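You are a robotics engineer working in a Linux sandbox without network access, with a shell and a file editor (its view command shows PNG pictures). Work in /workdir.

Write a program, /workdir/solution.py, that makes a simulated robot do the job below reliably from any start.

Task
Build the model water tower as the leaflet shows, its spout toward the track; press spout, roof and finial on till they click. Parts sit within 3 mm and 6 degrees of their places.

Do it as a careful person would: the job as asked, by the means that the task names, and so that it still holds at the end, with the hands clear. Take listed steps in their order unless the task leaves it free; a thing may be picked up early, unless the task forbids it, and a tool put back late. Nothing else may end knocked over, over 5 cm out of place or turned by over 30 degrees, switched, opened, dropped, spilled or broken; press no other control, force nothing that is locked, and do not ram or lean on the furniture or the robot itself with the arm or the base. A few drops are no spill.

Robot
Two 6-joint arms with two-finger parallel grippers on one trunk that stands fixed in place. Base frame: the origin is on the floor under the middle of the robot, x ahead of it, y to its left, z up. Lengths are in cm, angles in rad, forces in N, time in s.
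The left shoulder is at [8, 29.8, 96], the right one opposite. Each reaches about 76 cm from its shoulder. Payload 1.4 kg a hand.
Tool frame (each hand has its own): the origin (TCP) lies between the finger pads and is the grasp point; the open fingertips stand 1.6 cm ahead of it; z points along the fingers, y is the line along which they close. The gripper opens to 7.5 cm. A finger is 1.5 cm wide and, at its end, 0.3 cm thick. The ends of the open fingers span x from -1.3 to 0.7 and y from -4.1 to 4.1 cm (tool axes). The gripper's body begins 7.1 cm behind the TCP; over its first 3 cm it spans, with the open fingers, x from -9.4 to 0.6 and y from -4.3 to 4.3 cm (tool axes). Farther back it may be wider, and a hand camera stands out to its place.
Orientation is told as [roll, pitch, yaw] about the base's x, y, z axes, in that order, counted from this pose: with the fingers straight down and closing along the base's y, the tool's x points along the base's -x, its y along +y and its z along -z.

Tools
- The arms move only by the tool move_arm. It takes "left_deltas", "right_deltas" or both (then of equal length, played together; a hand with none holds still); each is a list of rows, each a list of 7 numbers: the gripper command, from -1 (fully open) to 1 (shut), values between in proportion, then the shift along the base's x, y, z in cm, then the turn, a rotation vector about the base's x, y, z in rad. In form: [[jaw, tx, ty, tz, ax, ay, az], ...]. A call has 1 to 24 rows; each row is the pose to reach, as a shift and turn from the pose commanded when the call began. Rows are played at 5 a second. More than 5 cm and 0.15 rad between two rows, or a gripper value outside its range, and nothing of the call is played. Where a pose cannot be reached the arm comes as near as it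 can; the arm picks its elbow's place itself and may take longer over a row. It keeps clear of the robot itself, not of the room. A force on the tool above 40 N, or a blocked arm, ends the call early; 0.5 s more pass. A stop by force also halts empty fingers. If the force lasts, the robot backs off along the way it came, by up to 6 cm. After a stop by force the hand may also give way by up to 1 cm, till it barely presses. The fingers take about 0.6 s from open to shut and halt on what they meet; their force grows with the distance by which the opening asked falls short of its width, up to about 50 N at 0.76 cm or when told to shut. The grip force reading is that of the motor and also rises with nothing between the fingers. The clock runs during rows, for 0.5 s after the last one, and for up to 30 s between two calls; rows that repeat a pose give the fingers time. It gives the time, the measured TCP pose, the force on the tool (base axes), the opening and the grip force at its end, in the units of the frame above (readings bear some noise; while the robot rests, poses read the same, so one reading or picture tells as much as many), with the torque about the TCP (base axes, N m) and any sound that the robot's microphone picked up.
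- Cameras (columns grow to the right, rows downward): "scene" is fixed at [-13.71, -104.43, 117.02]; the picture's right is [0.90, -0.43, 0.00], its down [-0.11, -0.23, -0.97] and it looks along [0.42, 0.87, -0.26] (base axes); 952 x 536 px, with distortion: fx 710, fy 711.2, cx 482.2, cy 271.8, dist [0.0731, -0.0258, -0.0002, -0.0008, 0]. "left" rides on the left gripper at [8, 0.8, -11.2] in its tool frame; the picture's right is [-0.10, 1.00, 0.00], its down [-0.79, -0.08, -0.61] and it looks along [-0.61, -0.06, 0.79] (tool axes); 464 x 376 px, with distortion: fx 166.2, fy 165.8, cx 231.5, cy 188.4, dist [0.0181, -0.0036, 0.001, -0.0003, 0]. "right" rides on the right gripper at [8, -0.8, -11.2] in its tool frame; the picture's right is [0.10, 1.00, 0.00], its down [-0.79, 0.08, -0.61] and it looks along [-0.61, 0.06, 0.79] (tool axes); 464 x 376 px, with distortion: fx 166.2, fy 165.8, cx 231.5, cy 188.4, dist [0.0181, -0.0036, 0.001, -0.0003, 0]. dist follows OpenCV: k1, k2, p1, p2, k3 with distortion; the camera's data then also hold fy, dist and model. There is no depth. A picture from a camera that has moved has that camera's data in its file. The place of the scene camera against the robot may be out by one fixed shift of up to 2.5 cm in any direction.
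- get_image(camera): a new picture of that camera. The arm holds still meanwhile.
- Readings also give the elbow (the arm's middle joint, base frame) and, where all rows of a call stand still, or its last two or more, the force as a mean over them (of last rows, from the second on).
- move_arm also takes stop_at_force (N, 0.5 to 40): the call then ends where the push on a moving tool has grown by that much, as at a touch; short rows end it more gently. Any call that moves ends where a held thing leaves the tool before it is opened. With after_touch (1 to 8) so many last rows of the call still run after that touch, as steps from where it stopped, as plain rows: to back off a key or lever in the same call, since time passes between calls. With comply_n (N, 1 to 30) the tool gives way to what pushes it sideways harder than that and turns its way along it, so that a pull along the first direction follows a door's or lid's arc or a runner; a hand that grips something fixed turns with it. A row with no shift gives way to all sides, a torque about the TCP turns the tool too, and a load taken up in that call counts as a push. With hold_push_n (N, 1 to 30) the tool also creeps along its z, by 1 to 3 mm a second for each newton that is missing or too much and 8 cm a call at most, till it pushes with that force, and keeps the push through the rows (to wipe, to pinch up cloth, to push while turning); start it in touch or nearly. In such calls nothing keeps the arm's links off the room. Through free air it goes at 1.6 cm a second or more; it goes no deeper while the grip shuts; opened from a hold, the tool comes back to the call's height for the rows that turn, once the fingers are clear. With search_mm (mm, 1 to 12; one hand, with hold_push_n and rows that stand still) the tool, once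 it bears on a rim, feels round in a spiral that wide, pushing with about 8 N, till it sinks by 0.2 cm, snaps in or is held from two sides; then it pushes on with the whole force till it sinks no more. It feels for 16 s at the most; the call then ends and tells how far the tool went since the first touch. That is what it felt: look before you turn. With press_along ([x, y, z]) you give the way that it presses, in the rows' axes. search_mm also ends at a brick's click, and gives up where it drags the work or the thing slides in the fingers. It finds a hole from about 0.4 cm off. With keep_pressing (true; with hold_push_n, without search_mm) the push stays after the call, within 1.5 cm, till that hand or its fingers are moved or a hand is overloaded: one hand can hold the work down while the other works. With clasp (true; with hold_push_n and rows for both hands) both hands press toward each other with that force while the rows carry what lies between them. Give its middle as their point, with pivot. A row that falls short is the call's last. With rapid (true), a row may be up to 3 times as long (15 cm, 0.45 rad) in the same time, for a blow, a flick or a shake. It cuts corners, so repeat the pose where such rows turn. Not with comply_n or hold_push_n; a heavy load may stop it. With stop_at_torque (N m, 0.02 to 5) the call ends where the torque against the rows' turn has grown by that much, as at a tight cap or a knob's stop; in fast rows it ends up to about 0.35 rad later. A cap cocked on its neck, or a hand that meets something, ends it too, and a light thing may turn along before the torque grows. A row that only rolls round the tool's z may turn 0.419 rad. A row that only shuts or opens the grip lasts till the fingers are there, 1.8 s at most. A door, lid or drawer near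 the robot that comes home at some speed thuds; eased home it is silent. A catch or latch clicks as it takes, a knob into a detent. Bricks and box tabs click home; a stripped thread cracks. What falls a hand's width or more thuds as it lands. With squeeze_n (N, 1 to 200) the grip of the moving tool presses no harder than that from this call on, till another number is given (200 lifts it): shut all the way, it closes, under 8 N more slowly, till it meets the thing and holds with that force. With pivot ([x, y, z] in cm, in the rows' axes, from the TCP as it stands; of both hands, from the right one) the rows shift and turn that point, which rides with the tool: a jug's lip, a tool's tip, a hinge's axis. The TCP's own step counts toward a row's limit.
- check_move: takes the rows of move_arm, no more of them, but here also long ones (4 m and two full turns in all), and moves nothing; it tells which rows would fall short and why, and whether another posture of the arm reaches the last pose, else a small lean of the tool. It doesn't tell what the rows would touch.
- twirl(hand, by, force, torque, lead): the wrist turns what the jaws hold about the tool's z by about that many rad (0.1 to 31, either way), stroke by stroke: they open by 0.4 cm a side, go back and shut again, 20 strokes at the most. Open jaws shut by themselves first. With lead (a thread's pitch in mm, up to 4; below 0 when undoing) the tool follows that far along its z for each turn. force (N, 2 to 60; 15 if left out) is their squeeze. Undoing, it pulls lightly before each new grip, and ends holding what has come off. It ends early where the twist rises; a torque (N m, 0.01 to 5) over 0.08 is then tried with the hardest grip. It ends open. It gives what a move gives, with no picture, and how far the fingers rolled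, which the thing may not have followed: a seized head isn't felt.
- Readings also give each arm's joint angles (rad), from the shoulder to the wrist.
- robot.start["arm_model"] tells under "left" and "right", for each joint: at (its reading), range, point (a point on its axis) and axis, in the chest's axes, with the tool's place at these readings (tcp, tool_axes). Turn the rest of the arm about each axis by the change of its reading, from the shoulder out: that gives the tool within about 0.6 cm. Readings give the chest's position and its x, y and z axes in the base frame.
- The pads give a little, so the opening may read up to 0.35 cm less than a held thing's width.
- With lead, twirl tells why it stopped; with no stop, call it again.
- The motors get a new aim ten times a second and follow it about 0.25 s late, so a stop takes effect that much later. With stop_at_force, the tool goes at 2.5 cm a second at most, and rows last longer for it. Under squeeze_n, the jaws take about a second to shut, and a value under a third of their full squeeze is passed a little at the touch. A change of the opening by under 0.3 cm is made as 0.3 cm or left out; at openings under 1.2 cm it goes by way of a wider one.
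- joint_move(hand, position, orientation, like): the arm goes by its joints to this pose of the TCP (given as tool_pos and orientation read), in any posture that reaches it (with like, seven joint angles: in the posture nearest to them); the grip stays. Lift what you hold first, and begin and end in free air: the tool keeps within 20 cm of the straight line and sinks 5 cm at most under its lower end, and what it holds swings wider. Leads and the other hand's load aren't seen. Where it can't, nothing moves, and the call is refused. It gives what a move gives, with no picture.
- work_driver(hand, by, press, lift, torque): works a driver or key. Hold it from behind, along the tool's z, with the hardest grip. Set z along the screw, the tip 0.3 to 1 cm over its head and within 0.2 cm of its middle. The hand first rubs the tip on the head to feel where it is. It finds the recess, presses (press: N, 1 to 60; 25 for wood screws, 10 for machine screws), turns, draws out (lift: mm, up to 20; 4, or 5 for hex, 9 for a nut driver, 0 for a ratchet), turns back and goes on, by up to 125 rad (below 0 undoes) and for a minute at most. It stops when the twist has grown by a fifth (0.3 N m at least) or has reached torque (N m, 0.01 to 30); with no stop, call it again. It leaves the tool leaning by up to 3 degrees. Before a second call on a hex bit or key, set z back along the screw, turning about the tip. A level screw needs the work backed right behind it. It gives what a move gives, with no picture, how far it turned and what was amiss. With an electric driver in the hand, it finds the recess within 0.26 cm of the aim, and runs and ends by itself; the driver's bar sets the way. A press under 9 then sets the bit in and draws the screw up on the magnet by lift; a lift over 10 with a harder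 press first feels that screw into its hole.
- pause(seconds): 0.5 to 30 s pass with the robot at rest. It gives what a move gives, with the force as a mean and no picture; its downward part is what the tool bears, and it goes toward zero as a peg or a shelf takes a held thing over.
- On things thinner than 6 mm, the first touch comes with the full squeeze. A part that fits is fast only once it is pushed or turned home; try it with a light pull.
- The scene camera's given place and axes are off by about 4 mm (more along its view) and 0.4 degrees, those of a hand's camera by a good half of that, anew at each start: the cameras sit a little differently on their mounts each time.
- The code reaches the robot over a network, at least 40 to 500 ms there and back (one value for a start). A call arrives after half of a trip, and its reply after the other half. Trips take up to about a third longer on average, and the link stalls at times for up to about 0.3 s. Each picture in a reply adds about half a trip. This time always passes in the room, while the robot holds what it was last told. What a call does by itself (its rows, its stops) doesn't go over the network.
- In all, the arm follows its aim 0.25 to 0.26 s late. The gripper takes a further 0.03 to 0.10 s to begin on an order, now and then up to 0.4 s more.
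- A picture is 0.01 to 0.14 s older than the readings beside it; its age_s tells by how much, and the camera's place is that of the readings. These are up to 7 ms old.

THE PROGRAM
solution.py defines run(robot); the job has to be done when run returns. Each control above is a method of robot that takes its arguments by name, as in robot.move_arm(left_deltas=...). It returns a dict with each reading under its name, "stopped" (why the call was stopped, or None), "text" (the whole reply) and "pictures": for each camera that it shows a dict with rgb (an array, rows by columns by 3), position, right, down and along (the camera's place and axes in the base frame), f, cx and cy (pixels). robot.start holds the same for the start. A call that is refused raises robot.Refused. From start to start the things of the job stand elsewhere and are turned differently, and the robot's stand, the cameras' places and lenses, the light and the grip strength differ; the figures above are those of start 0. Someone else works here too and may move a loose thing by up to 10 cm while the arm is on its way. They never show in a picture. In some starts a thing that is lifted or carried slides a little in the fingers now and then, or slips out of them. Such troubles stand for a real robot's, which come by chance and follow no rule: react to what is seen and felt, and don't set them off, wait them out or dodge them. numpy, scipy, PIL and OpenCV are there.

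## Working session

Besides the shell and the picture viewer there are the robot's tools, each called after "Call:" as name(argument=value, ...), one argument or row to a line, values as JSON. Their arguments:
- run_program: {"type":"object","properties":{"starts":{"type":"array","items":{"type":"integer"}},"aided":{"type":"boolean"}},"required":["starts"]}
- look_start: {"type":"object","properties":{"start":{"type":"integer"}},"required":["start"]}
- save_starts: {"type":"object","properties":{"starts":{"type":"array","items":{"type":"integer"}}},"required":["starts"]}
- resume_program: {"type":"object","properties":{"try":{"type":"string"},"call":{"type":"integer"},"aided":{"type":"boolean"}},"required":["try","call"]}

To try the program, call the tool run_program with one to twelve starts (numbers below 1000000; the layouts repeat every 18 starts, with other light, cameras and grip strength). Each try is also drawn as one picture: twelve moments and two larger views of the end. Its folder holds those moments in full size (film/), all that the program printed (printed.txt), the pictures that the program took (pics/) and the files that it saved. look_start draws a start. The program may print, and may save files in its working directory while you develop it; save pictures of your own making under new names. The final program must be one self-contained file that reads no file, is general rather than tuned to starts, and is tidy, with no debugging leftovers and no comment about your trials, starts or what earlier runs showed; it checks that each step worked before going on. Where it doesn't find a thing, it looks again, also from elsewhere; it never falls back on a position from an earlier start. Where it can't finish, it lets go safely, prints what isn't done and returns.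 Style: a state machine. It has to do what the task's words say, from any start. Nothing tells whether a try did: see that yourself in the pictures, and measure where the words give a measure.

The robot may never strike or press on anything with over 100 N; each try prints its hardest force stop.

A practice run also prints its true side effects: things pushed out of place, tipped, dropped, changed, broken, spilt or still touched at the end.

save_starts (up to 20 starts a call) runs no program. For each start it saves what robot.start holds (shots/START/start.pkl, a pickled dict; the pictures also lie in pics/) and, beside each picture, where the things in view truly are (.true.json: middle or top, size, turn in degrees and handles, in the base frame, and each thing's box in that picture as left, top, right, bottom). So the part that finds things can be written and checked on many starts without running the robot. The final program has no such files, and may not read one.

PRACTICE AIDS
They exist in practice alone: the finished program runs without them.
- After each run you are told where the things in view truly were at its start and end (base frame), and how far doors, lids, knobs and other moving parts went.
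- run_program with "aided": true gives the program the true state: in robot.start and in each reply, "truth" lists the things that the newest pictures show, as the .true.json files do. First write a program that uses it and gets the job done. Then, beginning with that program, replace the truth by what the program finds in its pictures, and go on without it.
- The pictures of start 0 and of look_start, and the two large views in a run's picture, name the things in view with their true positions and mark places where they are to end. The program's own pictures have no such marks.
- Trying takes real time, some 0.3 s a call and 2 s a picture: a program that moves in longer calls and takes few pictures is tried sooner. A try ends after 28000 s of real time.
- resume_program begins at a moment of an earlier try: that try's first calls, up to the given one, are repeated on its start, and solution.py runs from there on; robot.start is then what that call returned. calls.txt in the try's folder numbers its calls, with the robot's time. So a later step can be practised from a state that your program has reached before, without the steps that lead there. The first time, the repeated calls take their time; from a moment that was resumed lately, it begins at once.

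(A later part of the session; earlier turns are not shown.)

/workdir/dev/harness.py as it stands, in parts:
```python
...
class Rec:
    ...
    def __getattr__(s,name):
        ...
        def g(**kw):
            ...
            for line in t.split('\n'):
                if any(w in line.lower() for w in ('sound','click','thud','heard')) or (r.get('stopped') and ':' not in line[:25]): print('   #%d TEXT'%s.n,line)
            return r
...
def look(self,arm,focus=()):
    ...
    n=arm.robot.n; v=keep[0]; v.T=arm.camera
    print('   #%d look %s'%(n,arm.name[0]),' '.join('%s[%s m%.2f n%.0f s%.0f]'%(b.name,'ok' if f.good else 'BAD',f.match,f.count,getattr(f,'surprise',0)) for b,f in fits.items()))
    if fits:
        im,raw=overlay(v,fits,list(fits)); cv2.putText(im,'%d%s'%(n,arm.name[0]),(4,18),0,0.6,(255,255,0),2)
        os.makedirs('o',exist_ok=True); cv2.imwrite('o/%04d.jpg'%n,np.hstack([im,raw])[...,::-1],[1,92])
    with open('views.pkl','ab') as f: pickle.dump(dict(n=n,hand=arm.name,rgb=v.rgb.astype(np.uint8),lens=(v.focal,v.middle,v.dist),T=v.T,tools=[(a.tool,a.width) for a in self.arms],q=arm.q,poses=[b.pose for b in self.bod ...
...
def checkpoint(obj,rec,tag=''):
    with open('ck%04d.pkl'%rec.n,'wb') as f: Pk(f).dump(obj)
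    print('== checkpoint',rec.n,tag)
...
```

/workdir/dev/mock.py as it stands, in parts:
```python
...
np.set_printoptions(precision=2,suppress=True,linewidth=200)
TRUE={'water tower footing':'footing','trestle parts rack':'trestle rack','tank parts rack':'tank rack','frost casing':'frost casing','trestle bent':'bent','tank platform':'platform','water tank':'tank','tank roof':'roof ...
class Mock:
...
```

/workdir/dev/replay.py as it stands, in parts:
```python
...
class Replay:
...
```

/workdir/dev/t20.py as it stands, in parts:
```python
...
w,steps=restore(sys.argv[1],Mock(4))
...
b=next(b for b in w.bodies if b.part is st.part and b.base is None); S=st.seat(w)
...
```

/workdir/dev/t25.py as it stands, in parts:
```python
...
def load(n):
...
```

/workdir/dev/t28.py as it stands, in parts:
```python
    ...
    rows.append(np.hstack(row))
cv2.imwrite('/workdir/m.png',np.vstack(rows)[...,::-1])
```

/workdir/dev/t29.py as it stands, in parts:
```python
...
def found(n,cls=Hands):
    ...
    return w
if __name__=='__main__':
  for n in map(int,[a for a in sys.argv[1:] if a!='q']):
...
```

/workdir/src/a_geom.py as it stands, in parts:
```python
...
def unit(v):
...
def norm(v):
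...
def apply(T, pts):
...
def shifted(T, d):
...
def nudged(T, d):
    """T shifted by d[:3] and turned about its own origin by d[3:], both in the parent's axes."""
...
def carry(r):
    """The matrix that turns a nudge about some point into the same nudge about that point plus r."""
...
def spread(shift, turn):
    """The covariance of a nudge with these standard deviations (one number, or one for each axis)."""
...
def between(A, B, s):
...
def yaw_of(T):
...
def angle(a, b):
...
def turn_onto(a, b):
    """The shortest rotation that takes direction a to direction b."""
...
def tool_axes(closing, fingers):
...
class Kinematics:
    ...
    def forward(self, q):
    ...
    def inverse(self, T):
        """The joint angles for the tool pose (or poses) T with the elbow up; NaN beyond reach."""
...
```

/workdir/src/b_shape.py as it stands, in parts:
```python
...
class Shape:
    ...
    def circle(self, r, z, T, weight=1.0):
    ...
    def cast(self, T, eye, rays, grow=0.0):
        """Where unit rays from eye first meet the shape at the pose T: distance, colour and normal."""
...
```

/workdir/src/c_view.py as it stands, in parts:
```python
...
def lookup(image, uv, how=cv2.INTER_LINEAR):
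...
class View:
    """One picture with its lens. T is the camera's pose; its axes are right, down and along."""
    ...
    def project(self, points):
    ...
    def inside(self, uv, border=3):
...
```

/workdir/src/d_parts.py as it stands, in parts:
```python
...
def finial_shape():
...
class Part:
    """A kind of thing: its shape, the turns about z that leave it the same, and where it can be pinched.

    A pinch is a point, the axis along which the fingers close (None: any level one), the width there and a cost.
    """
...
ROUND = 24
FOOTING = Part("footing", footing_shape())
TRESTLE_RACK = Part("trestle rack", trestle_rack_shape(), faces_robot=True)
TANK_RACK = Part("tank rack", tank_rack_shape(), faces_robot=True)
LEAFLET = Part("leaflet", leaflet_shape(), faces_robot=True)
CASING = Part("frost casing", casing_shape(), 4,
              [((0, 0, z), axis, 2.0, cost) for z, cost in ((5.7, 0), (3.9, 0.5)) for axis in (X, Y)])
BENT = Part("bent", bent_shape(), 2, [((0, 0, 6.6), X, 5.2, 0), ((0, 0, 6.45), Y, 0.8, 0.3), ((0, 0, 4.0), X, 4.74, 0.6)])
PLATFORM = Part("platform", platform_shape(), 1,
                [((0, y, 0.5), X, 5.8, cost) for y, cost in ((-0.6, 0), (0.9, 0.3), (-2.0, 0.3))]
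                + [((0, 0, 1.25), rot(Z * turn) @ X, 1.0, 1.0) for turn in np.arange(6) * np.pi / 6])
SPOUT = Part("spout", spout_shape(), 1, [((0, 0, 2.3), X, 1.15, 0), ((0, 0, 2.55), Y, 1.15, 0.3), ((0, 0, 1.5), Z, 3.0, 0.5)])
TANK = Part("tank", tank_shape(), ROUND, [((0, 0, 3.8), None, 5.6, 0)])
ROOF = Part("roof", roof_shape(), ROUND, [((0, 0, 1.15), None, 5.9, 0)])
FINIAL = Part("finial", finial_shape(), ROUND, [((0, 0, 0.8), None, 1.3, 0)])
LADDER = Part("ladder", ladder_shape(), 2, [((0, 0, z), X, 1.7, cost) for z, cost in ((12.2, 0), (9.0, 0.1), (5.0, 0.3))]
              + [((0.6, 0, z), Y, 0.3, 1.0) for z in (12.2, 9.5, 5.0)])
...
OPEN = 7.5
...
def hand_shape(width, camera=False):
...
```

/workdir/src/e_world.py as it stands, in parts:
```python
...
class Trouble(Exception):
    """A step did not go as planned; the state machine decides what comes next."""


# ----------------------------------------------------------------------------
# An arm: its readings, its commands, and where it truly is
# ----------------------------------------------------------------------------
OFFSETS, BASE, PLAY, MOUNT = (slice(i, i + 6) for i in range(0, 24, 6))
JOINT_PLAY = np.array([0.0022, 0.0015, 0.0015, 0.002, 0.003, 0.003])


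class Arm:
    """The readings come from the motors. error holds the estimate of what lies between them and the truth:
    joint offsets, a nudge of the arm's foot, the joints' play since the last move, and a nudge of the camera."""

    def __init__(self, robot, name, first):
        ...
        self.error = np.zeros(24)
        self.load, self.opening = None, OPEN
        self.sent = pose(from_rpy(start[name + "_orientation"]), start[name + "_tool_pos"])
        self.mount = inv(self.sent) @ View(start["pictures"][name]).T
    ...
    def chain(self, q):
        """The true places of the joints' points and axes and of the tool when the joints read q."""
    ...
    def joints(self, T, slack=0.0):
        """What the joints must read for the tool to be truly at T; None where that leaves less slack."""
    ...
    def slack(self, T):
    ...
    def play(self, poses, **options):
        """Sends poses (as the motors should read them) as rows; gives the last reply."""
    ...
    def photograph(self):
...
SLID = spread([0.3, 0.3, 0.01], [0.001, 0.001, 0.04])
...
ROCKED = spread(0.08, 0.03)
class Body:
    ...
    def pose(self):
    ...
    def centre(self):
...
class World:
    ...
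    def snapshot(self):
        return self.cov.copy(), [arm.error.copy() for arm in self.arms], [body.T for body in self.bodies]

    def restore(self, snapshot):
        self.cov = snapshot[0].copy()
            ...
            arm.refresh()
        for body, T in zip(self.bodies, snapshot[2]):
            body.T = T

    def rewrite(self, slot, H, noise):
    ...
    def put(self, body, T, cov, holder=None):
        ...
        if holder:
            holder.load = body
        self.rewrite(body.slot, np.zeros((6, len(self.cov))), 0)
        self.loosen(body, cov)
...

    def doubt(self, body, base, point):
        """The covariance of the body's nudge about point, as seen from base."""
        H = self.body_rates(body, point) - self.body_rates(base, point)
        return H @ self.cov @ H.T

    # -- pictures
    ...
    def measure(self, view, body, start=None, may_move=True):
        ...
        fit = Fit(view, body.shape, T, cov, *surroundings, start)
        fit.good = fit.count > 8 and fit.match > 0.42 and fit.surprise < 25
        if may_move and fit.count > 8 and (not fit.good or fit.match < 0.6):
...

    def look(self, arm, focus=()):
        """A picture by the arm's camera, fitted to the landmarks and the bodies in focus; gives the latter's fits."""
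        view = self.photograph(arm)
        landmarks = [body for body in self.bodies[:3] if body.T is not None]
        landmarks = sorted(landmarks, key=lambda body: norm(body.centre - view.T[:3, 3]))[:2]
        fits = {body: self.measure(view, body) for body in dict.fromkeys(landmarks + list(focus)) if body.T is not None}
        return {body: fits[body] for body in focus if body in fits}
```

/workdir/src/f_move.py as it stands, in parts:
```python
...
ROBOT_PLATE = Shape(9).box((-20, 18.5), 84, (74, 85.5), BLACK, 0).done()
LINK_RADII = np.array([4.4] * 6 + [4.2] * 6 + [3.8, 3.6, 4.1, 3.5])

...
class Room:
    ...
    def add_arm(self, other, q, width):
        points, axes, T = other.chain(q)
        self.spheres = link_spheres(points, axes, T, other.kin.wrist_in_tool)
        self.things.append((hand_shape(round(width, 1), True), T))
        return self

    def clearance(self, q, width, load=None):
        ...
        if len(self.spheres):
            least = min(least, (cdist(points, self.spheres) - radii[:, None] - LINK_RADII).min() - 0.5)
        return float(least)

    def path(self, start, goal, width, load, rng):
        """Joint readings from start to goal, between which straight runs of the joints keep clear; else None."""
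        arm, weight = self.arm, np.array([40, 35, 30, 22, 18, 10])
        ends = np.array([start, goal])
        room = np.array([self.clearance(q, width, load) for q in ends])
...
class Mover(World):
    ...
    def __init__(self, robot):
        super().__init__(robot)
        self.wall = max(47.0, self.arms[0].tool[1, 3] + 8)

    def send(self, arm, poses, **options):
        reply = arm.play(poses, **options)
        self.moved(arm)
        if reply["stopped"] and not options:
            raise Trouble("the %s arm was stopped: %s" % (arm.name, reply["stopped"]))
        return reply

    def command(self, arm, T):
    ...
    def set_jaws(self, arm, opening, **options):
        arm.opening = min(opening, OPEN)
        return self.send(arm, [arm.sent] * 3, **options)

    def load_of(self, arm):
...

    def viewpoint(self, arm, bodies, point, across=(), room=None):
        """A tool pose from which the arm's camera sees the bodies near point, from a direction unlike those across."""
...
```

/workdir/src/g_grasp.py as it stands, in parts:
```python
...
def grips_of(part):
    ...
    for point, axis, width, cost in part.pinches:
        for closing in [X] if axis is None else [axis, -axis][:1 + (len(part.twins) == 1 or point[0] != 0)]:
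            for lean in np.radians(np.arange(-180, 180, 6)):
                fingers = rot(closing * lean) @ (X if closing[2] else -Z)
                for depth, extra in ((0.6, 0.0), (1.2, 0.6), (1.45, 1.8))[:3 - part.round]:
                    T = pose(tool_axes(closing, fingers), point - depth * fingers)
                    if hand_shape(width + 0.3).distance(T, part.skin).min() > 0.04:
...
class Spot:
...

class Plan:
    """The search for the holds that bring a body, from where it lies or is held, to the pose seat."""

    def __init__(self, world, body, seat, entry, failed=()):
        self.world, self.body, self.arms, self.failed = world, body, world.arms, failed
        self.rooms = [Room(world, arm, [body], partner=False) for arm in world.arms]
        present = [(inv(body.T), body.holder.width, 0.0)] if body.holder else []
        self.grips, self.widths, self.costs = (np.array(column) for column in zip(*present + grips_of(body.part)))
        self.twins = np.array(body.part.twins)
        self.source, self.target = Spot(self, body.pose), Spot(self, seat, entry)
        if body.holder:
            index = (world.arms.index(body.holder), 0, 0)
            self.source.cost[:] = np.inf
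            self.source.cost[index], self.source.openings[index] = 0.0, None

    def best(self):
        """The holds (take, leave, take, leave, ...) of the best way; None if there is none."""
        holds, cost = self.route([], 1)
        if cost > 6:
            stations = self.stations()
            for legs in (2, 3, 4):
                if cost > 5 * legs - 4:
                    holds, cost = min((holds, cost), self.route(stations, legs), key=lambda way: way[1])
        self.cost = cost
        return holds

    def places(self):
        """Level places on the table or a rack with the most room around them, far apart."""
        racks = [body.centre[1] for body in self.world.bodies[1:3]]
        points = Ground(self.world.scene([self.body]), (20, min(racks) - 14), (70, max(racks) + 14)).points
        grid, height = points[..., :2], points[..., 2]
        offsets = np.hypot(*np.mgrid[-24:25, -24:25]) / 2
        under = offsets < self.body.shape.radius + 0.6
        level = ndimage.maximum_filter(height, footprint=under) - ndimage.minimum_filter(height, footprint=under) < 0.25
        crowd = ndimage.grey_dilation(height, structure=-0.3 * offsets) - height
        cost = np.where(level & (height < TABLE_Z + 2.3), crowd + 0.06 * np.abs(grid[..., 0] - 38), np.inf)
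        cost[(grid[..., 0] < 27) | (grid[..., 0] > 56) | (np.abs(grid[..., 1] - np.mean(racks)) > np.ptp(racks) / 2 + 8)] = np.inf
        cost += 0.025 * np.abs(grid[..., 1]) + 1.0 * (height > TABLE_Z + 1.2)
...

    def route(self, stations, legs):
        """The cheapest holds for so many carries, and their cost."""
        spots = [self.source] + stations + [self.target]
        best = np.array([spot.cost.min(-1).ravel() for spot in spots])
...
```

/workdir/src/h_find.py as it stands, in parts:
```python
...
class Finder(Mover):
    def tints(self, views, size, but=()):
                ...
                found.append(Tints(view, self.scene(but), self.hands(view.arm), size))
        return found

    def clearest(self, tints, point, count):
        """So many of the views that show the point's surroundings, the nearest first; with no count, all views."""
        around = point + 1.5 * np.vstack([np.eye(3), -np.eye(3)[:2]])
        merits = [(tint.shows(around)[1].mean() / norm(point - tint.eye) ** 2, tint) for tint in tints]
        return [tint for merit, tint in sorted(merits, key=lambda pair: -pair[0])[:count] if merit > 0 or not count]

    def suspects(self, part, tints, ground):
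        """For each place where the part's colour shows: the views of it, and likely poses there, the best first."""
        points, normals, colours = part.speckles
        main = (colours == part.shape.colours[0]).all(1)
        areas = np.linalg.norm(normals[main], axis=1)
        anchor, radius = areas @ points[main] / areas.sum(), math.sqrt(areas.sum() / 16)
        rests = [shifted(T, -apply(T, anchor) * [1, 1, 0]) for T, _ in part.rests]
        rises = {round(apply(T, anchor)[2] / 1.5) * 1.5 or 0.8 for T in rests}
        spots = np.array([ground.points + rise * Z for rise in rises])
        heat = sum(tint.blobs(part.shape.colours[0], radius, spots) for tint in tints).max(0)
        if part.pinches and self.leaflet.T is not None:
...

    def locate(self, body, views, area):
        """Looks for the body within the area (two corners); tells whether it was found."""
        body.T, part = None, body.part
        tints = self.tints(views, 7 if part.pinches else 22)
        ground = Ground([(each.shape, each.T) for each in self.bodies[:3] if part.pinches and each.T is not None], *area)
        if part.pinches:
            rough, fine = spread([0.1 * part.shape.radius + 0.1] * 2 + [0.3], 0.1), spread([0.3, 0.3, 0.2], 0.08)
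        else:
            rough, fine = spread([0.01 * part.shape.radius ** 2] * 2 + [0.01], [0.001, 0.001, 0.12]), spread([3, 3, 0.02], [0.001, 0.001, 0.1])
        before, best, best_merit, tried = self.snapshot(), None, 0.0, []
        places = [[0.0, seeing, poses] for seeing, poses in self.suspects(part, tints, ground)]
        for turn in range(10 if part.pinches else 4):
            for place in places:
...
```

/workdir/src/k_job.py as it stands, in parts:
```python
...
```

```bash
cd /workdir && cat dev/t20.py && cat > dev/t30.py <<'EOF'
from t29 import *
for a in sys.argv[1:]:
    n,i=map(int,a.split(':')); w=found(n); b=w.bodies[i]; r=Replay(n)
    tr=[x for x in r.things if TRUE[x['name']]==b.name][0]
    print(n,b.name,'centre',b.centre,'axis',b.T[:3,2],'true',tr['centre'],tr['tilt'],'in rack',apply(inv(w.tank_rack.T),b.centre),inv(w.tank_rack.T)[:3,:3]@b.T[:3,2])
    for o in w.bodies[4:]:
        if o is not b and norm(o.centre-b.centre)<12: print('    near',o.name,o.centre-b.centre)
EOF
cd dev; python t30.py 1:11 3:11 5:11 7:11 11:8 14:8 1:8 10:8 17:8
```

```text
from steps import *
from mock import why,Mock
w,steps=restore(sys.argv[1],Mock(4))
st=next(s for s in steps if not s.body)
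b=next(b for b in w.bodies if b.part is st.part and b.base is None); S=st.seat(w)
print(b.pose)
p=Plan(w,b,S,S[:3,:3]@st.entry); print(p.places())
ds=lambda i: '%s/%s/%.1f'%(p.grips[i][:3,1].round(1),p.grips[i][:3,2].round(2),p.costs[i])
for sp in (p.source,p.target):
    print('cheap',np.isfinite(sp.cost).sum((1,2))); ch=list(map(tuple,np.argwhere(np.isfinite(sp.cost))))
    for i in ch: sp.verify(i)
    print('exact',np.isfinite(sp.cost).sum((1,2)))
    for a in (0,1): print(a,*[ds(i) for i in np.flatnonzero(np.isfinite(sp.cost[a]).any(1))][:60])
    for i in ch[::len(ch)//14+1]: print('   ',np.array(i),ds(i[1]),why(p.rooms[i[0]],w.arms[i[0]].joints(sp.tools[i[1:]]),p.widths[i[1]]+1))
1 finial centre [43.29 18.08 72.63] axis [-0.67  0.74 -0.01] true [44.1, 18.6, 72.6] 90 in rack [12.38 -8.26  0.58] [-0.74 -0.67 -0.01]
    near roof [8.05 4.32 1.62]
3 finial centre [38.33 27.39 73.09] axis [-0.66  0.75  0.05] true [38.2, 27.4, 73.2] 90 in rack [-4.36  0.8   1.09] [-0.59 -0.81  0.05]
    near platform [-10.25   4.54   0.85]
    near spout [-9.68 -3.4  -0.07]
    near tank [ 5.4  -0.45  1.95]
5 finial centre [37.87 20.46 72.78] axis [0.96 0.28 0.08] true [38.1, 20.4, 72.6] 90 in rack [10.52 -2.18  0.79] [-0.26  0.96  0.09]
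    near spout [-3.59  8.19  0.34]
    near roof [-7.01  0.05  1.34]
7 finial centre [37.82 36.92 72.33] axis [0.93 0.36 0.04] true [37.7, 36.6, 72.6] 90 in rack [-10.69   0.2    0.34] [-0.36  0.93  0.04]
11 spout centre [40.81 38.87 72.92] axis [-0.84 -0.51  0.16] true [41.0, 38.8, 73.5] 80 in rack [-9.06 -0.38  0.95] [ 0.43 -0.89  0.16]
    near tank [ 9.06 -0.52  2.09]
    near finial [ 7.44 -7.8   0.22]
14 spout centre [47.08 36.76 72.73] axis [ 0.96 -0.26  0.12] true [47.4, 37.0, 72.7] 86 in rack [-11.08   4.95   0.75] [0.27 0.95 0.12]
    near tank [ 7.75 -1.38  2.09]
1 spout centre [59.35 40.75 72.87] axis [-0.59 -0.8   0.02] true [60.3, 41.3, 72.8] 90 in rack [-10.3    7.77   0.88] [ 0.8  -0.59  0.02]
    near tank [ 1.74 -6.97  2.05]
10 spout centre [55.78 23.99 73.1 ] axis [-0.98  0.21  0.02] true [55.8, 23.7, 73.2] 90 in rack [2.74 7.09 1.13] [-0.24 -0.97  0.02]
    near tank [1.22 6.38 1.85]
17 spout centre [27.13 24.06 73.37] axis [-0.98 -0.18 -0.02] true [27.7, 23.2, 73.2] 90 in rack [ 6.69 -6.1   1.35] [ 0.09 -1.   -0.02]
    near platform [-1.6   8.69  0.75]
    near roof [8.22 8.43 0.87]
    near finial [ 7.91 -1.25 -0.13]
```

```bash
cd /workdir && cat > dev/t31.py <<'EOF'
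from harness import *
def views(path):
    with open(path,'rb') as f:
        while True:
            try: yield pickle.load(f)
            except EOFError: return
def mk(d):
    v=View(dict(rgb=d['rgb'],f=d['lens'][0][0],fy=d['lens'][0][1],cx=d['lens'][1][0]+.45,cy=d['lens'][1][1]+.45,dist=d['lens'][2],right=d['T'][:3,0],down=d['T'][:3,1],along=d['T'][:3,2],position=d['T'][:3,3])); return v
if __name__=='__main__':
  ims=[]
  for d in views(glob.glob('/workdir/runs/%s*/views.pkl'%sys.argv[1])[0]):
    if 4 not in d['focus']: continue
    v=mk(d); T=d['poses'][4]
    for tw in CASING.twins:
        F=T@tw; c=apply(F,[1,0,3.45]); e=unit(v.T[:3,3]-c)
        if e@F[:3,0]<.3: continue
        zz,yy=np.mgrid[7.2:-.3:-.025,-1.2:1.2:.025]; P=apply(F,np.dstack([np.ones_like(zz),yy,zz]))
        im=lookup(v.rgb,v.project(P),cv2.INTER_CUBIC).clip(0,255).astype(np.uint8).copy(); cv2.putText(im,'%d%s'%(d['n'],d['hand'][0]),(2,12),0,.4,(255,0,0),1); ims.append(im)
  ims=ims[:28]
  while len(ims)%14: ims.append(ims[0]*0)
  cv2.imwrite('/workdir/m.png',np.vstack([np.hstack(ims[i:i+14]) for i in range(0,len(ims),14)])[...,::-1])
EOF
cd dev; python t31.py 012
```

```text
(no output)
```

View /workdir/m.png

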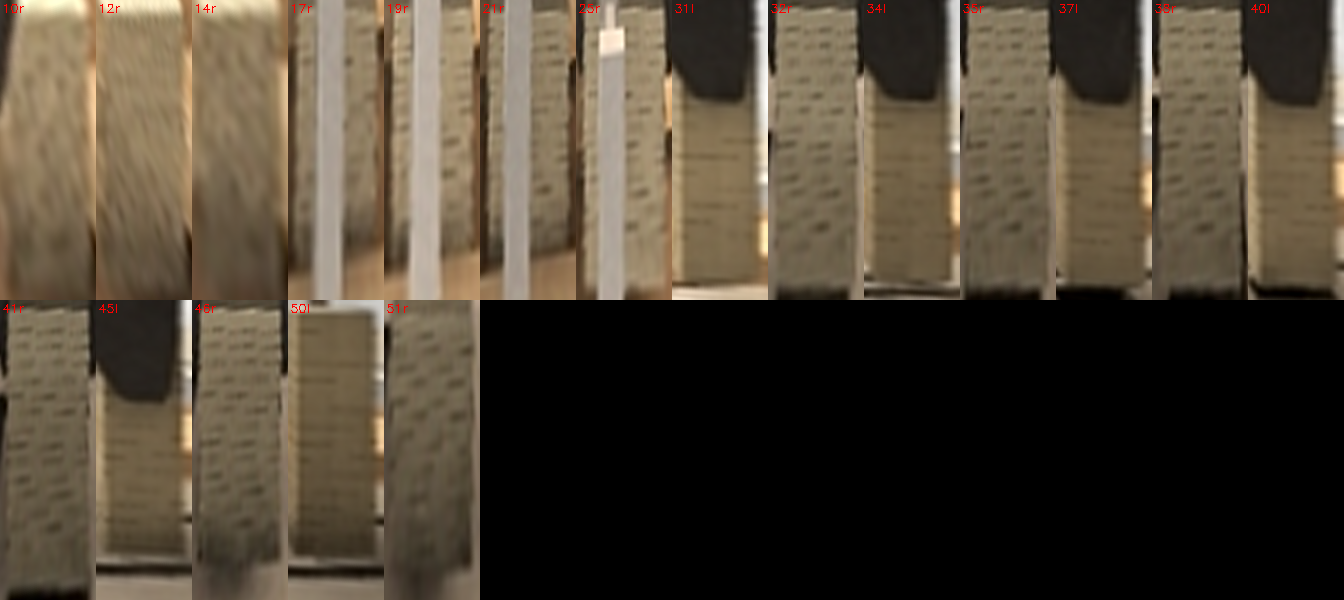

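```bash
cd /workdir && cp -r src src_bak2 && python - <<'EOF'
import re
def sub(path, old, new, count=1):
    s=open(path).read(); assert old in s, (path, old); open(path,'w').write(s.replace(old,new,count))

# ---- world
sub('src/e_world.py','''    """A step did not go as planned; the state machine decides what comes next."""
''','''    """A step did not go as planned; the state machine decides what comes next."""


class Outdated(Trouble):
    """Things lie a little otherwise than the plan assumed."""


class Missing(Trouble):
    """A body is not where it was."""

    def __init__(self, body):
        super().__init__("the %s is not where it was" % body.name)
        self.body = body
''')
sub('src/e_world.py','''        self.load, self.opening = None, OPEN
''','''        self.load, self.load_width, self.opening = None, 0.0, OPEN
''')
sub('src/e_world.py','''            holder.load = body
''','''            holder.load, holder.load_width = body, holder.width
''')
sub('src/e_world.py','''    def doubt(self, body, base, point):
        """The covariance of the body's nudge about point, as seen from base."""
        H = self.body_rates(body, point) - self.body_rates(base, point)
        return H @ self.cov @ H.T
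''','''    def reframe(self, body, change):
        """Moves the body's frame by a change that leaves its shape where it is."""
        H = np.zeros((6, len(self.cov)))
        H[:, body.slot] = carry((body.T @ change - body.T)[:3, 3])
        self.rewrite(body.slot, H, 0)
        body.T = body.T @ change
''')
sub('src/e_world.py','''    def look(self, arm, focus=()):
        """A picture by the arm's camera, fitted to the landmarks and the bodies in focus; gives the latter's fits."""
        view = self.photograph(arm)
        landmarks = [body for body in self.bodies[:3] if body.T is not None]
        landmarks = sorted(landmarks, key=lambda body: norm(body.centre - view.T[:3, 3]))[:2]
        fits = {body: self.measure(view, body) for body in dict.fromkeys(landmarks + list(focus)) if body.T is not None}
        return {body: fits[body] for body in focus if body in fits}
''','''    def look(self, arm, focus=()):
        """A view by the arm's camera; its fits hold those of the nearest landmarks and of the bodies in focus."""
        view = self.photograph(arm)
        landmarks = [body for body in self.bodies[:3] if body.T is not None]
        landmarks = sorted(landmarks, key=lambda body: norm(body.centre - view.T[:3, 3]))[:2]
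        view.fits = {body: self.measure(view, body) for body in dict.fromkeys(landmarks + list(focus))}
        return view


def seen(views, body):
    return any(view.fits[body].good for view in views)


def absent(views, body):
    """Whether the body should be in plain sight in the views, and is not there."""
    count = sum(view.fits[body].count for view in views)
    return count > 10 and not seen(views, body) and sum(v.fits[body].count * v.fits[body].match for v in views) < 0.3 * count
''')

# ---- moves
sub('src/f_move.py','''        self.spheres = link_spheres(points, axes, T, other.kin.wrist_in_tool)
        self.things.append((hand_shape(round(width, 1), True), T))
        return self
''','''        self.spheres = np.vstack([self.spheres, link_spheres(points, axes, T, other.kin.wrist_in_tool)])
        self.things.append((hand_shape(round(width, 1), True), T))
''')
sub('src/f_move.py','''            least = min(least, (cdist(points, self.spheres) - radii[:, None] - LINK_RADII).min() - 0.5)
''','''            apart = cdist(points, self.spheres).reshape(len(points), -1, len(LINK_RADII)) - LINK_RADII
            least = min(least, (apart.min((1, 2)) - radii).min() - 0.5)
''')
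sub('src/f_move.py','''        arm, weight = self.arm, np.array([40, 35, 30, 22, 18, 10])
''','''        arm, weight = self.arm, JOINT_SWEEP
''')
sub('src/f_move.py','''LINK_RADII = ''','''JOINT_SWEEP = np.array([40, 35, 30, 22, 18, 10])
LINK_RADII = ''')
sub('src/f_move.py','''        self.wall = max(47.0, self.arms[0].tool[1, 3] + 8)

    def send(self, arm, poses, **options):
        reply = arm.play(poses, **options)
        self.moved(arm)
        if reply["stopped"] and not options:
            raise Trouble("the %s arm was stopped: %s" % (arm.name, reply["stopped"]))
        return reply
''','''        self.wall, self.snaps = max(47.0, self.arms[0].tool[1, 3] + 8), 0

    def send(self, arm, poses, **options):
        reply = arm.play(poses, **options)
        self.moved(arm)
        self.snaps += "snap" in reply["text"]
        if arm.load and (arm.width < arm.load_width - 0.4 or arm.width < 0.04):
            body = arm.load
            self.let_go(body)
            raise Missing(body)
        if reply["stopped"]:
            raise Trouble("the %s arm was stopped: %s" % (arm.name, reply["stopped"]))
''')
sub('src/f_move.py','''        return self.send(arm, [arm.sent] * 3, **options)
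''','''        self.send(arm, [arm.sent] * 3, **options)
''')
s=open('src/f_move.py').read()
i=s.index('    def viewpoint(')
s=s[:i]+'''    def viewpoint(self, room, bodies, point, across, rises, blockers=()):
        """A tool pose, clear in the room, from which its arm's camera sees the bodies near point:
        from one of these rises above the level, and from a direction unlike those across."""
        arm, options = room.arm, []
        mount = inv(nudged(arm.mount, arm.error[MOUNT]))
        for azimuth in np.arange(0, 2 * np.pi, np.pi / 10):
            for rise in rises:
                ray = rot(Z * azimuth) @ rot(Y * rise) @ X
                novel = min([math.sin(min(angle(ray, other), 1.2)) for other in across] or [1])
                turns = [rot(ray * roll) @ turn_onto([0, -0.42, 1], ray) for roll in np.arange(8) * np.pi / 4]
                for reach in (16, 20, 25, 32):
                    tools = np.array([pose(R, point - ray * reach) @ mount for R in turns])
                    far = np.linalg.norm((arm.kin.inverse(tools) - arm.q) * JOINT_SWEEP, axis=1)
                    order = [i for i in np.argsort(far) if arm.slack(tools[i]) > 0.06]
                    if order:
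                        merit = novel / reach * (1 - 0.2 * rise) * math.exp(-0.002 * far[order[0]])
                        options.append((merit, point - ray * reach, tools[order]))
        best, best_score, tried = None, 0.0, 0
        for merit, eye, tools in sorted(options, key=lambda option: -option[0]):
            if merit <= best_score or tried > 60:
                break
            T = next((T for T in tools if room.clearance(arm.joints(T), OPEN) > 2.0), None)
            if T is not None:
                shares = self.sight_lines(eye, bodies, point, [(hand_shape(OPEN), T)] + list(blockers))
                score, tried = merit * (0.05 + np.prod(shares) ** (1 / len(bodies))) / 1.05, tried + 1
                if score > best_score:
                    best, best_score = T, score
        return best

    def close_view(self, bodies, point, views, rises=(0.75, 1.05), focus=()):
        """A view of the bodies near point by the nearest free hand, from another side than the views."""
        across = [point - view.T[:3, 3] for view in views]
        for arm in sorted(self.arms, key=lambda arm: norm(point - arm.foot[:3, 3])):
            other = self.other(arm)
            T = None if arm.load else self.viewpoint(Room(self, arm, partner=bool(other.load)), bodies, point, across,
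                                                     rises, [(hand_shape(round(other.width, 1), True), other.tool)])
            if T is not None:
                self.travel(arm, T, OPEN)
                return self.look(arm, focus)
        raise Trouble("no hand can get a close look at the %s" % bodies[-1].name)

    def overview(self, shaken):
        """Views of the whole table from above; with shaken, from somewhat other places."""
        views = []
        for arm, (outer, inner) in zip(self.arms, ((32, 10), (-30, -8))):
            self.park(self.other(arm))
            for x, y, lean in ((35, outer, 0), (47, outer, 0.35), (47, inner, 0.35), (35, inner, 0)):
                yaw = 0.6 * math.atan2(y - arm.foot[1, 3], x - arm.foot[0, 3])
                T = pose(rot(Z * yaw) @ rot(-Y * lean) @ HAND_DOWN, [x, y, 90])
                T = nudged(T, shaken * self.rng.uniform([-5, -7, 0, -0.2, -0.1, -0.5], [1, 7, 3, 0.2, 0.1, 0.5]))
                room, load = Room(self, arm), self.load_of(arm)
                for place in (shifted(T, up * Z) for up in (0, 3, 6, 9, 12)):
                    q = arm.joints(place, 0.03)
                    if q is not None and room.clearance(q, OPEN, load) > 2.5:
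                        self.travel(arm, place, None if load else OPEN)
                        views.append(self.photograph(arm))
                        break
        return views
'''
open('src/f_move.py','w').write(s)
EOF
python - <<'EOF'
import sys; sys.path.insert(0,'/workdir/dev')
from t29 import *
for n in range(18):
    r=Replay(n); print(n,r.start['left_tool_pos'],r.start['right_tool_pos'],end=' | ')
EOF
```

```text
0 [36.1, 26.51, 96.46] [29.08, -41.45, 96.52] | 1 [34.57, 19.1, 94.23] [28.02, -43.3, 100.7] | 2 [29.02, 41.41, 97.6] [34.5, -24.66, 94.2] | 3 [31.28, 12.03, 98.9] [38.08, -18.36, 94.23] | 4 [32.58, 6.91, 94.25] [30.56, -24.99, 99.84] | 5 [35.53, 23.15, 94.22] [31.8, -10.29, 94.22] | 6 [23.24, 49.68, 94.23] [28.26, -42.57, 98.09] | 7 [35.61, 16.99, 94.22] [25.98, -45.99, 101.72] | 8 [36.89, 14.53, 94.2] [30.55, -13.61, 101.85] | 9 [29.32, 15.97, 98.38] [33.98, -50.95, 94.12] | 10 [34.87, 18.56, 94.22] [26.13, -46.41, 98.4] | 11 [30.51, 13.97, 97.42] [30.63, -13.27, 98.12] | 12 [32.1, 9.4, 96.69] [37.79, -23.13, 94.2] | 13 [34.42, 19.43, 94.21] [32.63, -6.89, 94.24] | 14 [31.62, 11.16, 94.19] [34.85, -18.47, 94.2] | 15 [36.81, 14.32, 94.19] [24.62, -48.03, 100.02] | 16 [33.2, 21.64, 94.18] [27.2, -2.56, 94.2] | 17 [32.35, 22.65, 98.37] [27.11, -3.8, 98.08] | 
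```

```bash
cd /workdir && python - <<'EOF'
def sub(path, old, new, count=1):
    s=open(path).read(); assert old in s, (path, old); open(path,'w').write(s.replace(old,new,count))
sub('src/d_parts.py','''FINIAL = Part("finial", finial_shape(), ROUND, [((0, 0, 0.8), None, 1.3, 0)])''',
 '''FINIAL = Part("finial", finial_shape(), ROUND,
              [((0, 0, 0.8), X, 1.3, 0), ((0, 0, 1.8), X, 0.88, 2.5), ((0, 0, 1.18), Z, 2.36, 2.5)])''')
sub('src/d_parts.py','((0, 0, 3.8), None, 5.6, 0)]','((0, 0, 3.8), X, 5.6, 0), ((0, 0, 2.48), Z, 4.96, 2.0)]')
sub('src/d_parts.py','((0, 0, 1.15), None, 5.9, 0)','((0, 0, 1.15), X, 5.9, 0)')
sub('src/d_parts.py','the axis along which the fingers close (None: any level one), the width','the axis along which the fingers close, the width')
sub('src/g_grasp.py','''        for closing in [X] if axis is None else [axis, -axis][:1 + (len(part.twins) == 1 or point[0] != 0)]:
            for lean in np.radians(np.arange(-180, 180, 6)):
                fingers = rot(closing * lean) @ (X if closing[2] else -Z)
                for depth, extra in ((0.6, 0.0), (1.2, 0.6), (1.45, 1.8))[:3 - part.round]:
''','''        mirrored = len(part.twins) > 1 and not point[0] and not axis[2]
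        for closing in [axis] if mirrored else [axis, -axis]:
            for lean in np.radians([0] if part.round and axis[2] else np.arange(-180, 180, 6)):
                fingers = rot(closing * lean) @ (X if axis[2] else -Z)
                for depth, extra in ((0.6, 0.0), (1.2, 0.6), (1.45, 4.0 if part.round else 1.8)):
''')
sub('src/g_grasp.py','''    return found


class Ground:''','''    return found


def press_grips(part):
    """The ways to bear down on a fitted part. The spout stands on the platform's overhang, which would tip:
    there one open finger goes on the spout and the other on the far side of the deck."""
    if part is not SPOUT:
        return [(T, width, cost + 6 * (1 + T[2, 2])) for T, width, cost in grips_of(part) if T[2, 2] < -0.6]
    top, deck, found = np.array([0, 0, 3.0]), np.array([0, 6.3, -0.15]), []
    for closing in (unit(top - deck), unit(deck - top)):
        for lean in np.radians(np.arange(-36, 37, 6)):
            fingers = rot(closing * lean) @ np.cross(unit(deck - top), X)
            T = pose(tool_axes(closing, fingers), (top + deck) / 2 + 0.6 * Z - 1.5 * fingers)
            found.append((T, norm(top - deck) - 0.26, 3 * lean ** 2))
    return found


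class Ground:''')
s=open('src/g_grasp.py').read()
i=s.index('class Plan:'); j=s.index('    def places(self):')
s=s[:i]+'''class Plan:
    """The search for the holds (take, leave, take, leave, ...) that bring a body from where it lies or is held
    to another pose. It shuns those like the failed ones."""

    def __init__(self, world, body, failed, grips):
        self.world, self.body, self.arms, self.failed = world, body, world.arms, failed
        self.rooms = [Room(world, arm, [body], partner=False) for arm in world.arms]
        present = [(inv(body.T), body.holder.width, 0.0)] if body.holder else []
        self.grips, self.widths, self.costs = (np.array(column) for column in zip(*present + grips))
        self.twins = np.array(body.part.twins)
        self.source = Spot(self, body.pose)
        if body.holder:
            index = (world.arms.index(body.holder), 0, 0)
            self.source.cost[:] = np.inf
            self.source.cost[index], self.source.openings[index] = 0.0, None

    def to_seat(self, seat, entry):
        target = Spot(self, seat, entry)
        holds, cost = self.route([], 1, target)
        if cost > 6:
            stations = self.stations()
            for legs in (2, 3, 4):
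                if cost > 5 * legs - 4:
                    holds, cost = min((holds, cost), self.route(stations, legs, target), key=lambda way: way[1])
        self.cost = cost  #DBG
        return holds

    def to_station(self):
        """The holds that bring the body to any free place."""
        start = self.source.cost.min(-1)
        spots = sorted(self.stations(), key=lambda spot: spot.toll + (start + spot.cost.min(-1)).min())
        return next(filter(None, (self.route([], 1, spot)[0] for spot in spots[:40])), None)

    def in_place(self):
        return self.route([], 1, self.source)[0]

'''+s[j:]
s=s.replace('''    def route(self, stations, legs):
        """The cheapest holds for so many carries, and their cost."""
        spots = [self.source] + stations + [self.target]''','''    def route(self, stations, legs, target):
        """The cheapest holds for so many carries, and their cost."""
        spots = [self.source] + stations + [target]''')
open('src/g_grasp.py','w').write(s)

# ---- finder
sub('src/h_find.py','''    def locate(self, body, views, area):
        """Looks for the body within the area (two corners); tells whether it was found."""
        body.T, part = None, body.part
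        tints = self.tints(views, 7 if part.pinches else 22)
''','''    def locate(self, body, views, area):
        """Looks for the body within the area (two corners), and where it is believed to be; tells whether it was found."""
        part, before, best, best_merit, tried = body.part, self.snapshot(), None, 0.0, []
        tints = self.tints(views, 7 if part.pinches else 22, self.stack(body))
        if body.T is not None:
            match, merit = self.confirm(body, self.clearest(tints, body.centre, 4))
            if match > 0.38 and body.base:
                return True
            if match > 0.38:
                best, best_merit = self.snapshot(), 1.15 * merit
            self.restore(before)
''')
sub('src/h_find.py','''        before, best, best_merit, tried = self.snapshot(), None, 0.0, []
        places''','''        places''')
sub('src/h_find.py','''self.bodies[:3] if part.pinches and each.T is not None], *area)''','''self.bodies[:3] if part.pinches and each.T is not None], *area)''')
sub('src/e_world.py','''[body.T for body in self.bodies]

''','''[(body.T, body.base) for body in self.bodies]

''')
sub('src/e_world.py','''        for body, T in zip(self.bodies, snapshot[2]):
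            body.T = T
''','''        for body, state in zip(self.bodies, snapshot[2]):
            body.T, body.base = state
''')
s=open('src/h_find.py').read()
s+='''
    def rest(self, body):
        """Takes in that the body rests on level ground, where that agrees with what was seen of it."""
        part, T, middle = body.part, body.T, body.centre
        ups = np.array([T[:3, :3] @ twin[:3, :3] @ rest[2, :3] for rest, _ in part.rests for twin in part.twins])
        R = turn_onto(ups[ups[:, 2].argmax()], Z) @ T[:3, :3]
        flat = pose(R, middle - R @ part.shape.centre)
        lowest, reach = apply(flat, part.shape.vertices)[:, 2].min(), part.shape.radius
        levels = Ground([(each.shape, each.T) for each in self.bodies[:3] if each.T is not None],
                        middle[:2] - reach, middle[:2] + reach).points[..., 2].ravel()
        flat[2, 3] += levels[np.abs(levels - lowest).argmin()] - lowest
        noise = spread([50, 50, 0.04], [0.015, 0.015, 5])
        noise[3:, 3:] += part.round * np.outer(T[:3, 2], T[:3, 2])
        A, H, off = carry(T[:3, 3] - middle), self.body_rates(body, T[:3, 3]), gap(T, flat)
        noise = A @ noise @ A.T
        print("      rest", body.name, carry(middle - T[:3, 3]) @ off, off @ np.linalg.solve(H @ self.cov @ H.T + noise, off))  #DBG
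        if off @ np.linalg.solve(H @ self.cov @ H.T + noise, off) < 12:
            self.tie(body, None, flat, noise)

    def siding(self, view, casing):
        """The casing has fine lines all over its sides but for a plain band at its foot.
        Gives the view's evidence that it is believed the right way up (above zero) or upside down."""
        evidence = 0.0
        with self.recalling(view):
            eye, length = view.T[:3, 3], casing.shape.high[2]
            along, across = np.mgrid[0.3:0.86:0.05, -0.7:0.71:0.07]
            for face in (casing.pose @ twin for twin in casing.part.twins):
                energies, areas = [], []
                for z in (along, length - along):
                    points = apply(face, np.dstack([np.ones_like(z), across, z]))
                    rays, reach = unit(points - eye).reshape(-1, 3), np.linalg.norm(points - eye, axis=-1).ravel()
                    shown = view.inside(view.project(points)).ravel() & (rays @ face[:3, 0] < -0.45)
                    for shape, T, *_ in self.scene([casing]) + self.hands(view.arm):
                        shown &= shape.cast(T, eye, rays, 0.15)[0] > reach - 0.4
                    below, on, above = (lookup(view.rgb, view.project(points + step * face[:3, 2]), cv2.INTER_CUBIC).sum(-1)
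                                        for step in (-0.13, 0, 0.13))
                    dark = ndimage.gaussian_filter1d((below + above) / (2 * on + 1) - 1, 1.5, axis=1).ravel()
                    energies.append(np.mean(np.minimum(dark[shown] ** 2, 0.02)) if shown.mean() > 0.6 else np.nan)
                    areas.append(cv2.contourArea(view.project(points[[0, 0, -1, -1], [0, -1, -1, 0]]).astype(np.float32)))
                if np.isfinite(energies).all():
                    print("      siding", np.sqrt(energies), np.round(areas))  #DBG
                    evidence += (energies[1] - energies[0]) / sum(energies) * min(areas) / 100
        return evidence
'''
open('src/h_find.py','w').write(s)
EOF
cat > src/i_hands.py <<'EOF'
from h_find import *

# ----------------------------------------------------------------------------
# The leaflet's steps
# ----------------------------------------------------------------------------


class Step:
    """One part goes onto others: its origin comes to lie at point (in their frames), turned as the footing is.

    mouth is how deep the joint is, lean the side from which the part comes, click whether it is pressed on.
    body is the one that sits there, once there is one.
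    """

    def __init__(self, world, part, onto, point, mouth, lean=0.0, click=False):
        self.part, self.point, self.mouth, self.click = part, np.array(point, float), mouth, click
        self.footing, self.bases = world.footing, [body for body in world.bodies if body.part is onto]
        self.lean, self.body, self.clicked = lean, None, False

    @property
    def done(self):
        return bool(self.body) and (self.clicked or not self.click)

    @property
    def seat(self):
        return pose(self.footing.T[:3, :3], np.mean([apply(base.T, self.point) for base in self.bases], 0))

    @property
    def entry(self):
        return self.footing.T[:3, :3] @ [0, self.lean, self.mouth + 1.7]

    def offset(self, body):
        """The nudge from the seat to the body, the part's symmetries apart."""
        off = min((gap(self.seat, body.pose @ twin) for twin in self.part.twins), key=lambda off: norm(off[3:]))
        return off * [1, 1, 1, 1, 1, not self.part.round]

    def sits(self, body):
        off, proud = self.offset(body), 0.15 * (self.click and not self.clicked)
        return norm(off[:2]) < 0.3 and -0.3 < off[2] < 0.25 + proud and norm(off[3:]) < 0.1 + proud


def leaflet_steps(world):
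    return [Step(world, CASING, FOOTING, (0, 0, -0.8), 0.8),
            Step(world, BENT, FOOTING, (0, -2.1, -0.8), 0.8, lean=-1.2),
            Step(world, BENT, FOOTING, (0, 2.1, -0.8), 0.8, lean=1.2),
            Step(world, PLATFORM, BENT, (0, 0, 6.93), 0.62),
            Step(world, SPOUT, PLATFORM, (0, -3.9, 0.78), 0.87, click=True),
            Step(world, TANK, PLATFORM, (0, 0, 0.78), 0.72, lean=0.6),
            Step(world, ROOF, TANK, (0, 0, 4.26), 0.7, click=True),
            Step(world, FINIAL, ROOF, (0, 0, 3.04), 0.46, click=True),
            Step(world, LADDER, FOOTING, (0, 3.7, -0.8), 0.8, lean=2.0)]


# ----------------------------------------------------------------------------
# Taking a part, setting it down, fitting it and pressing it home
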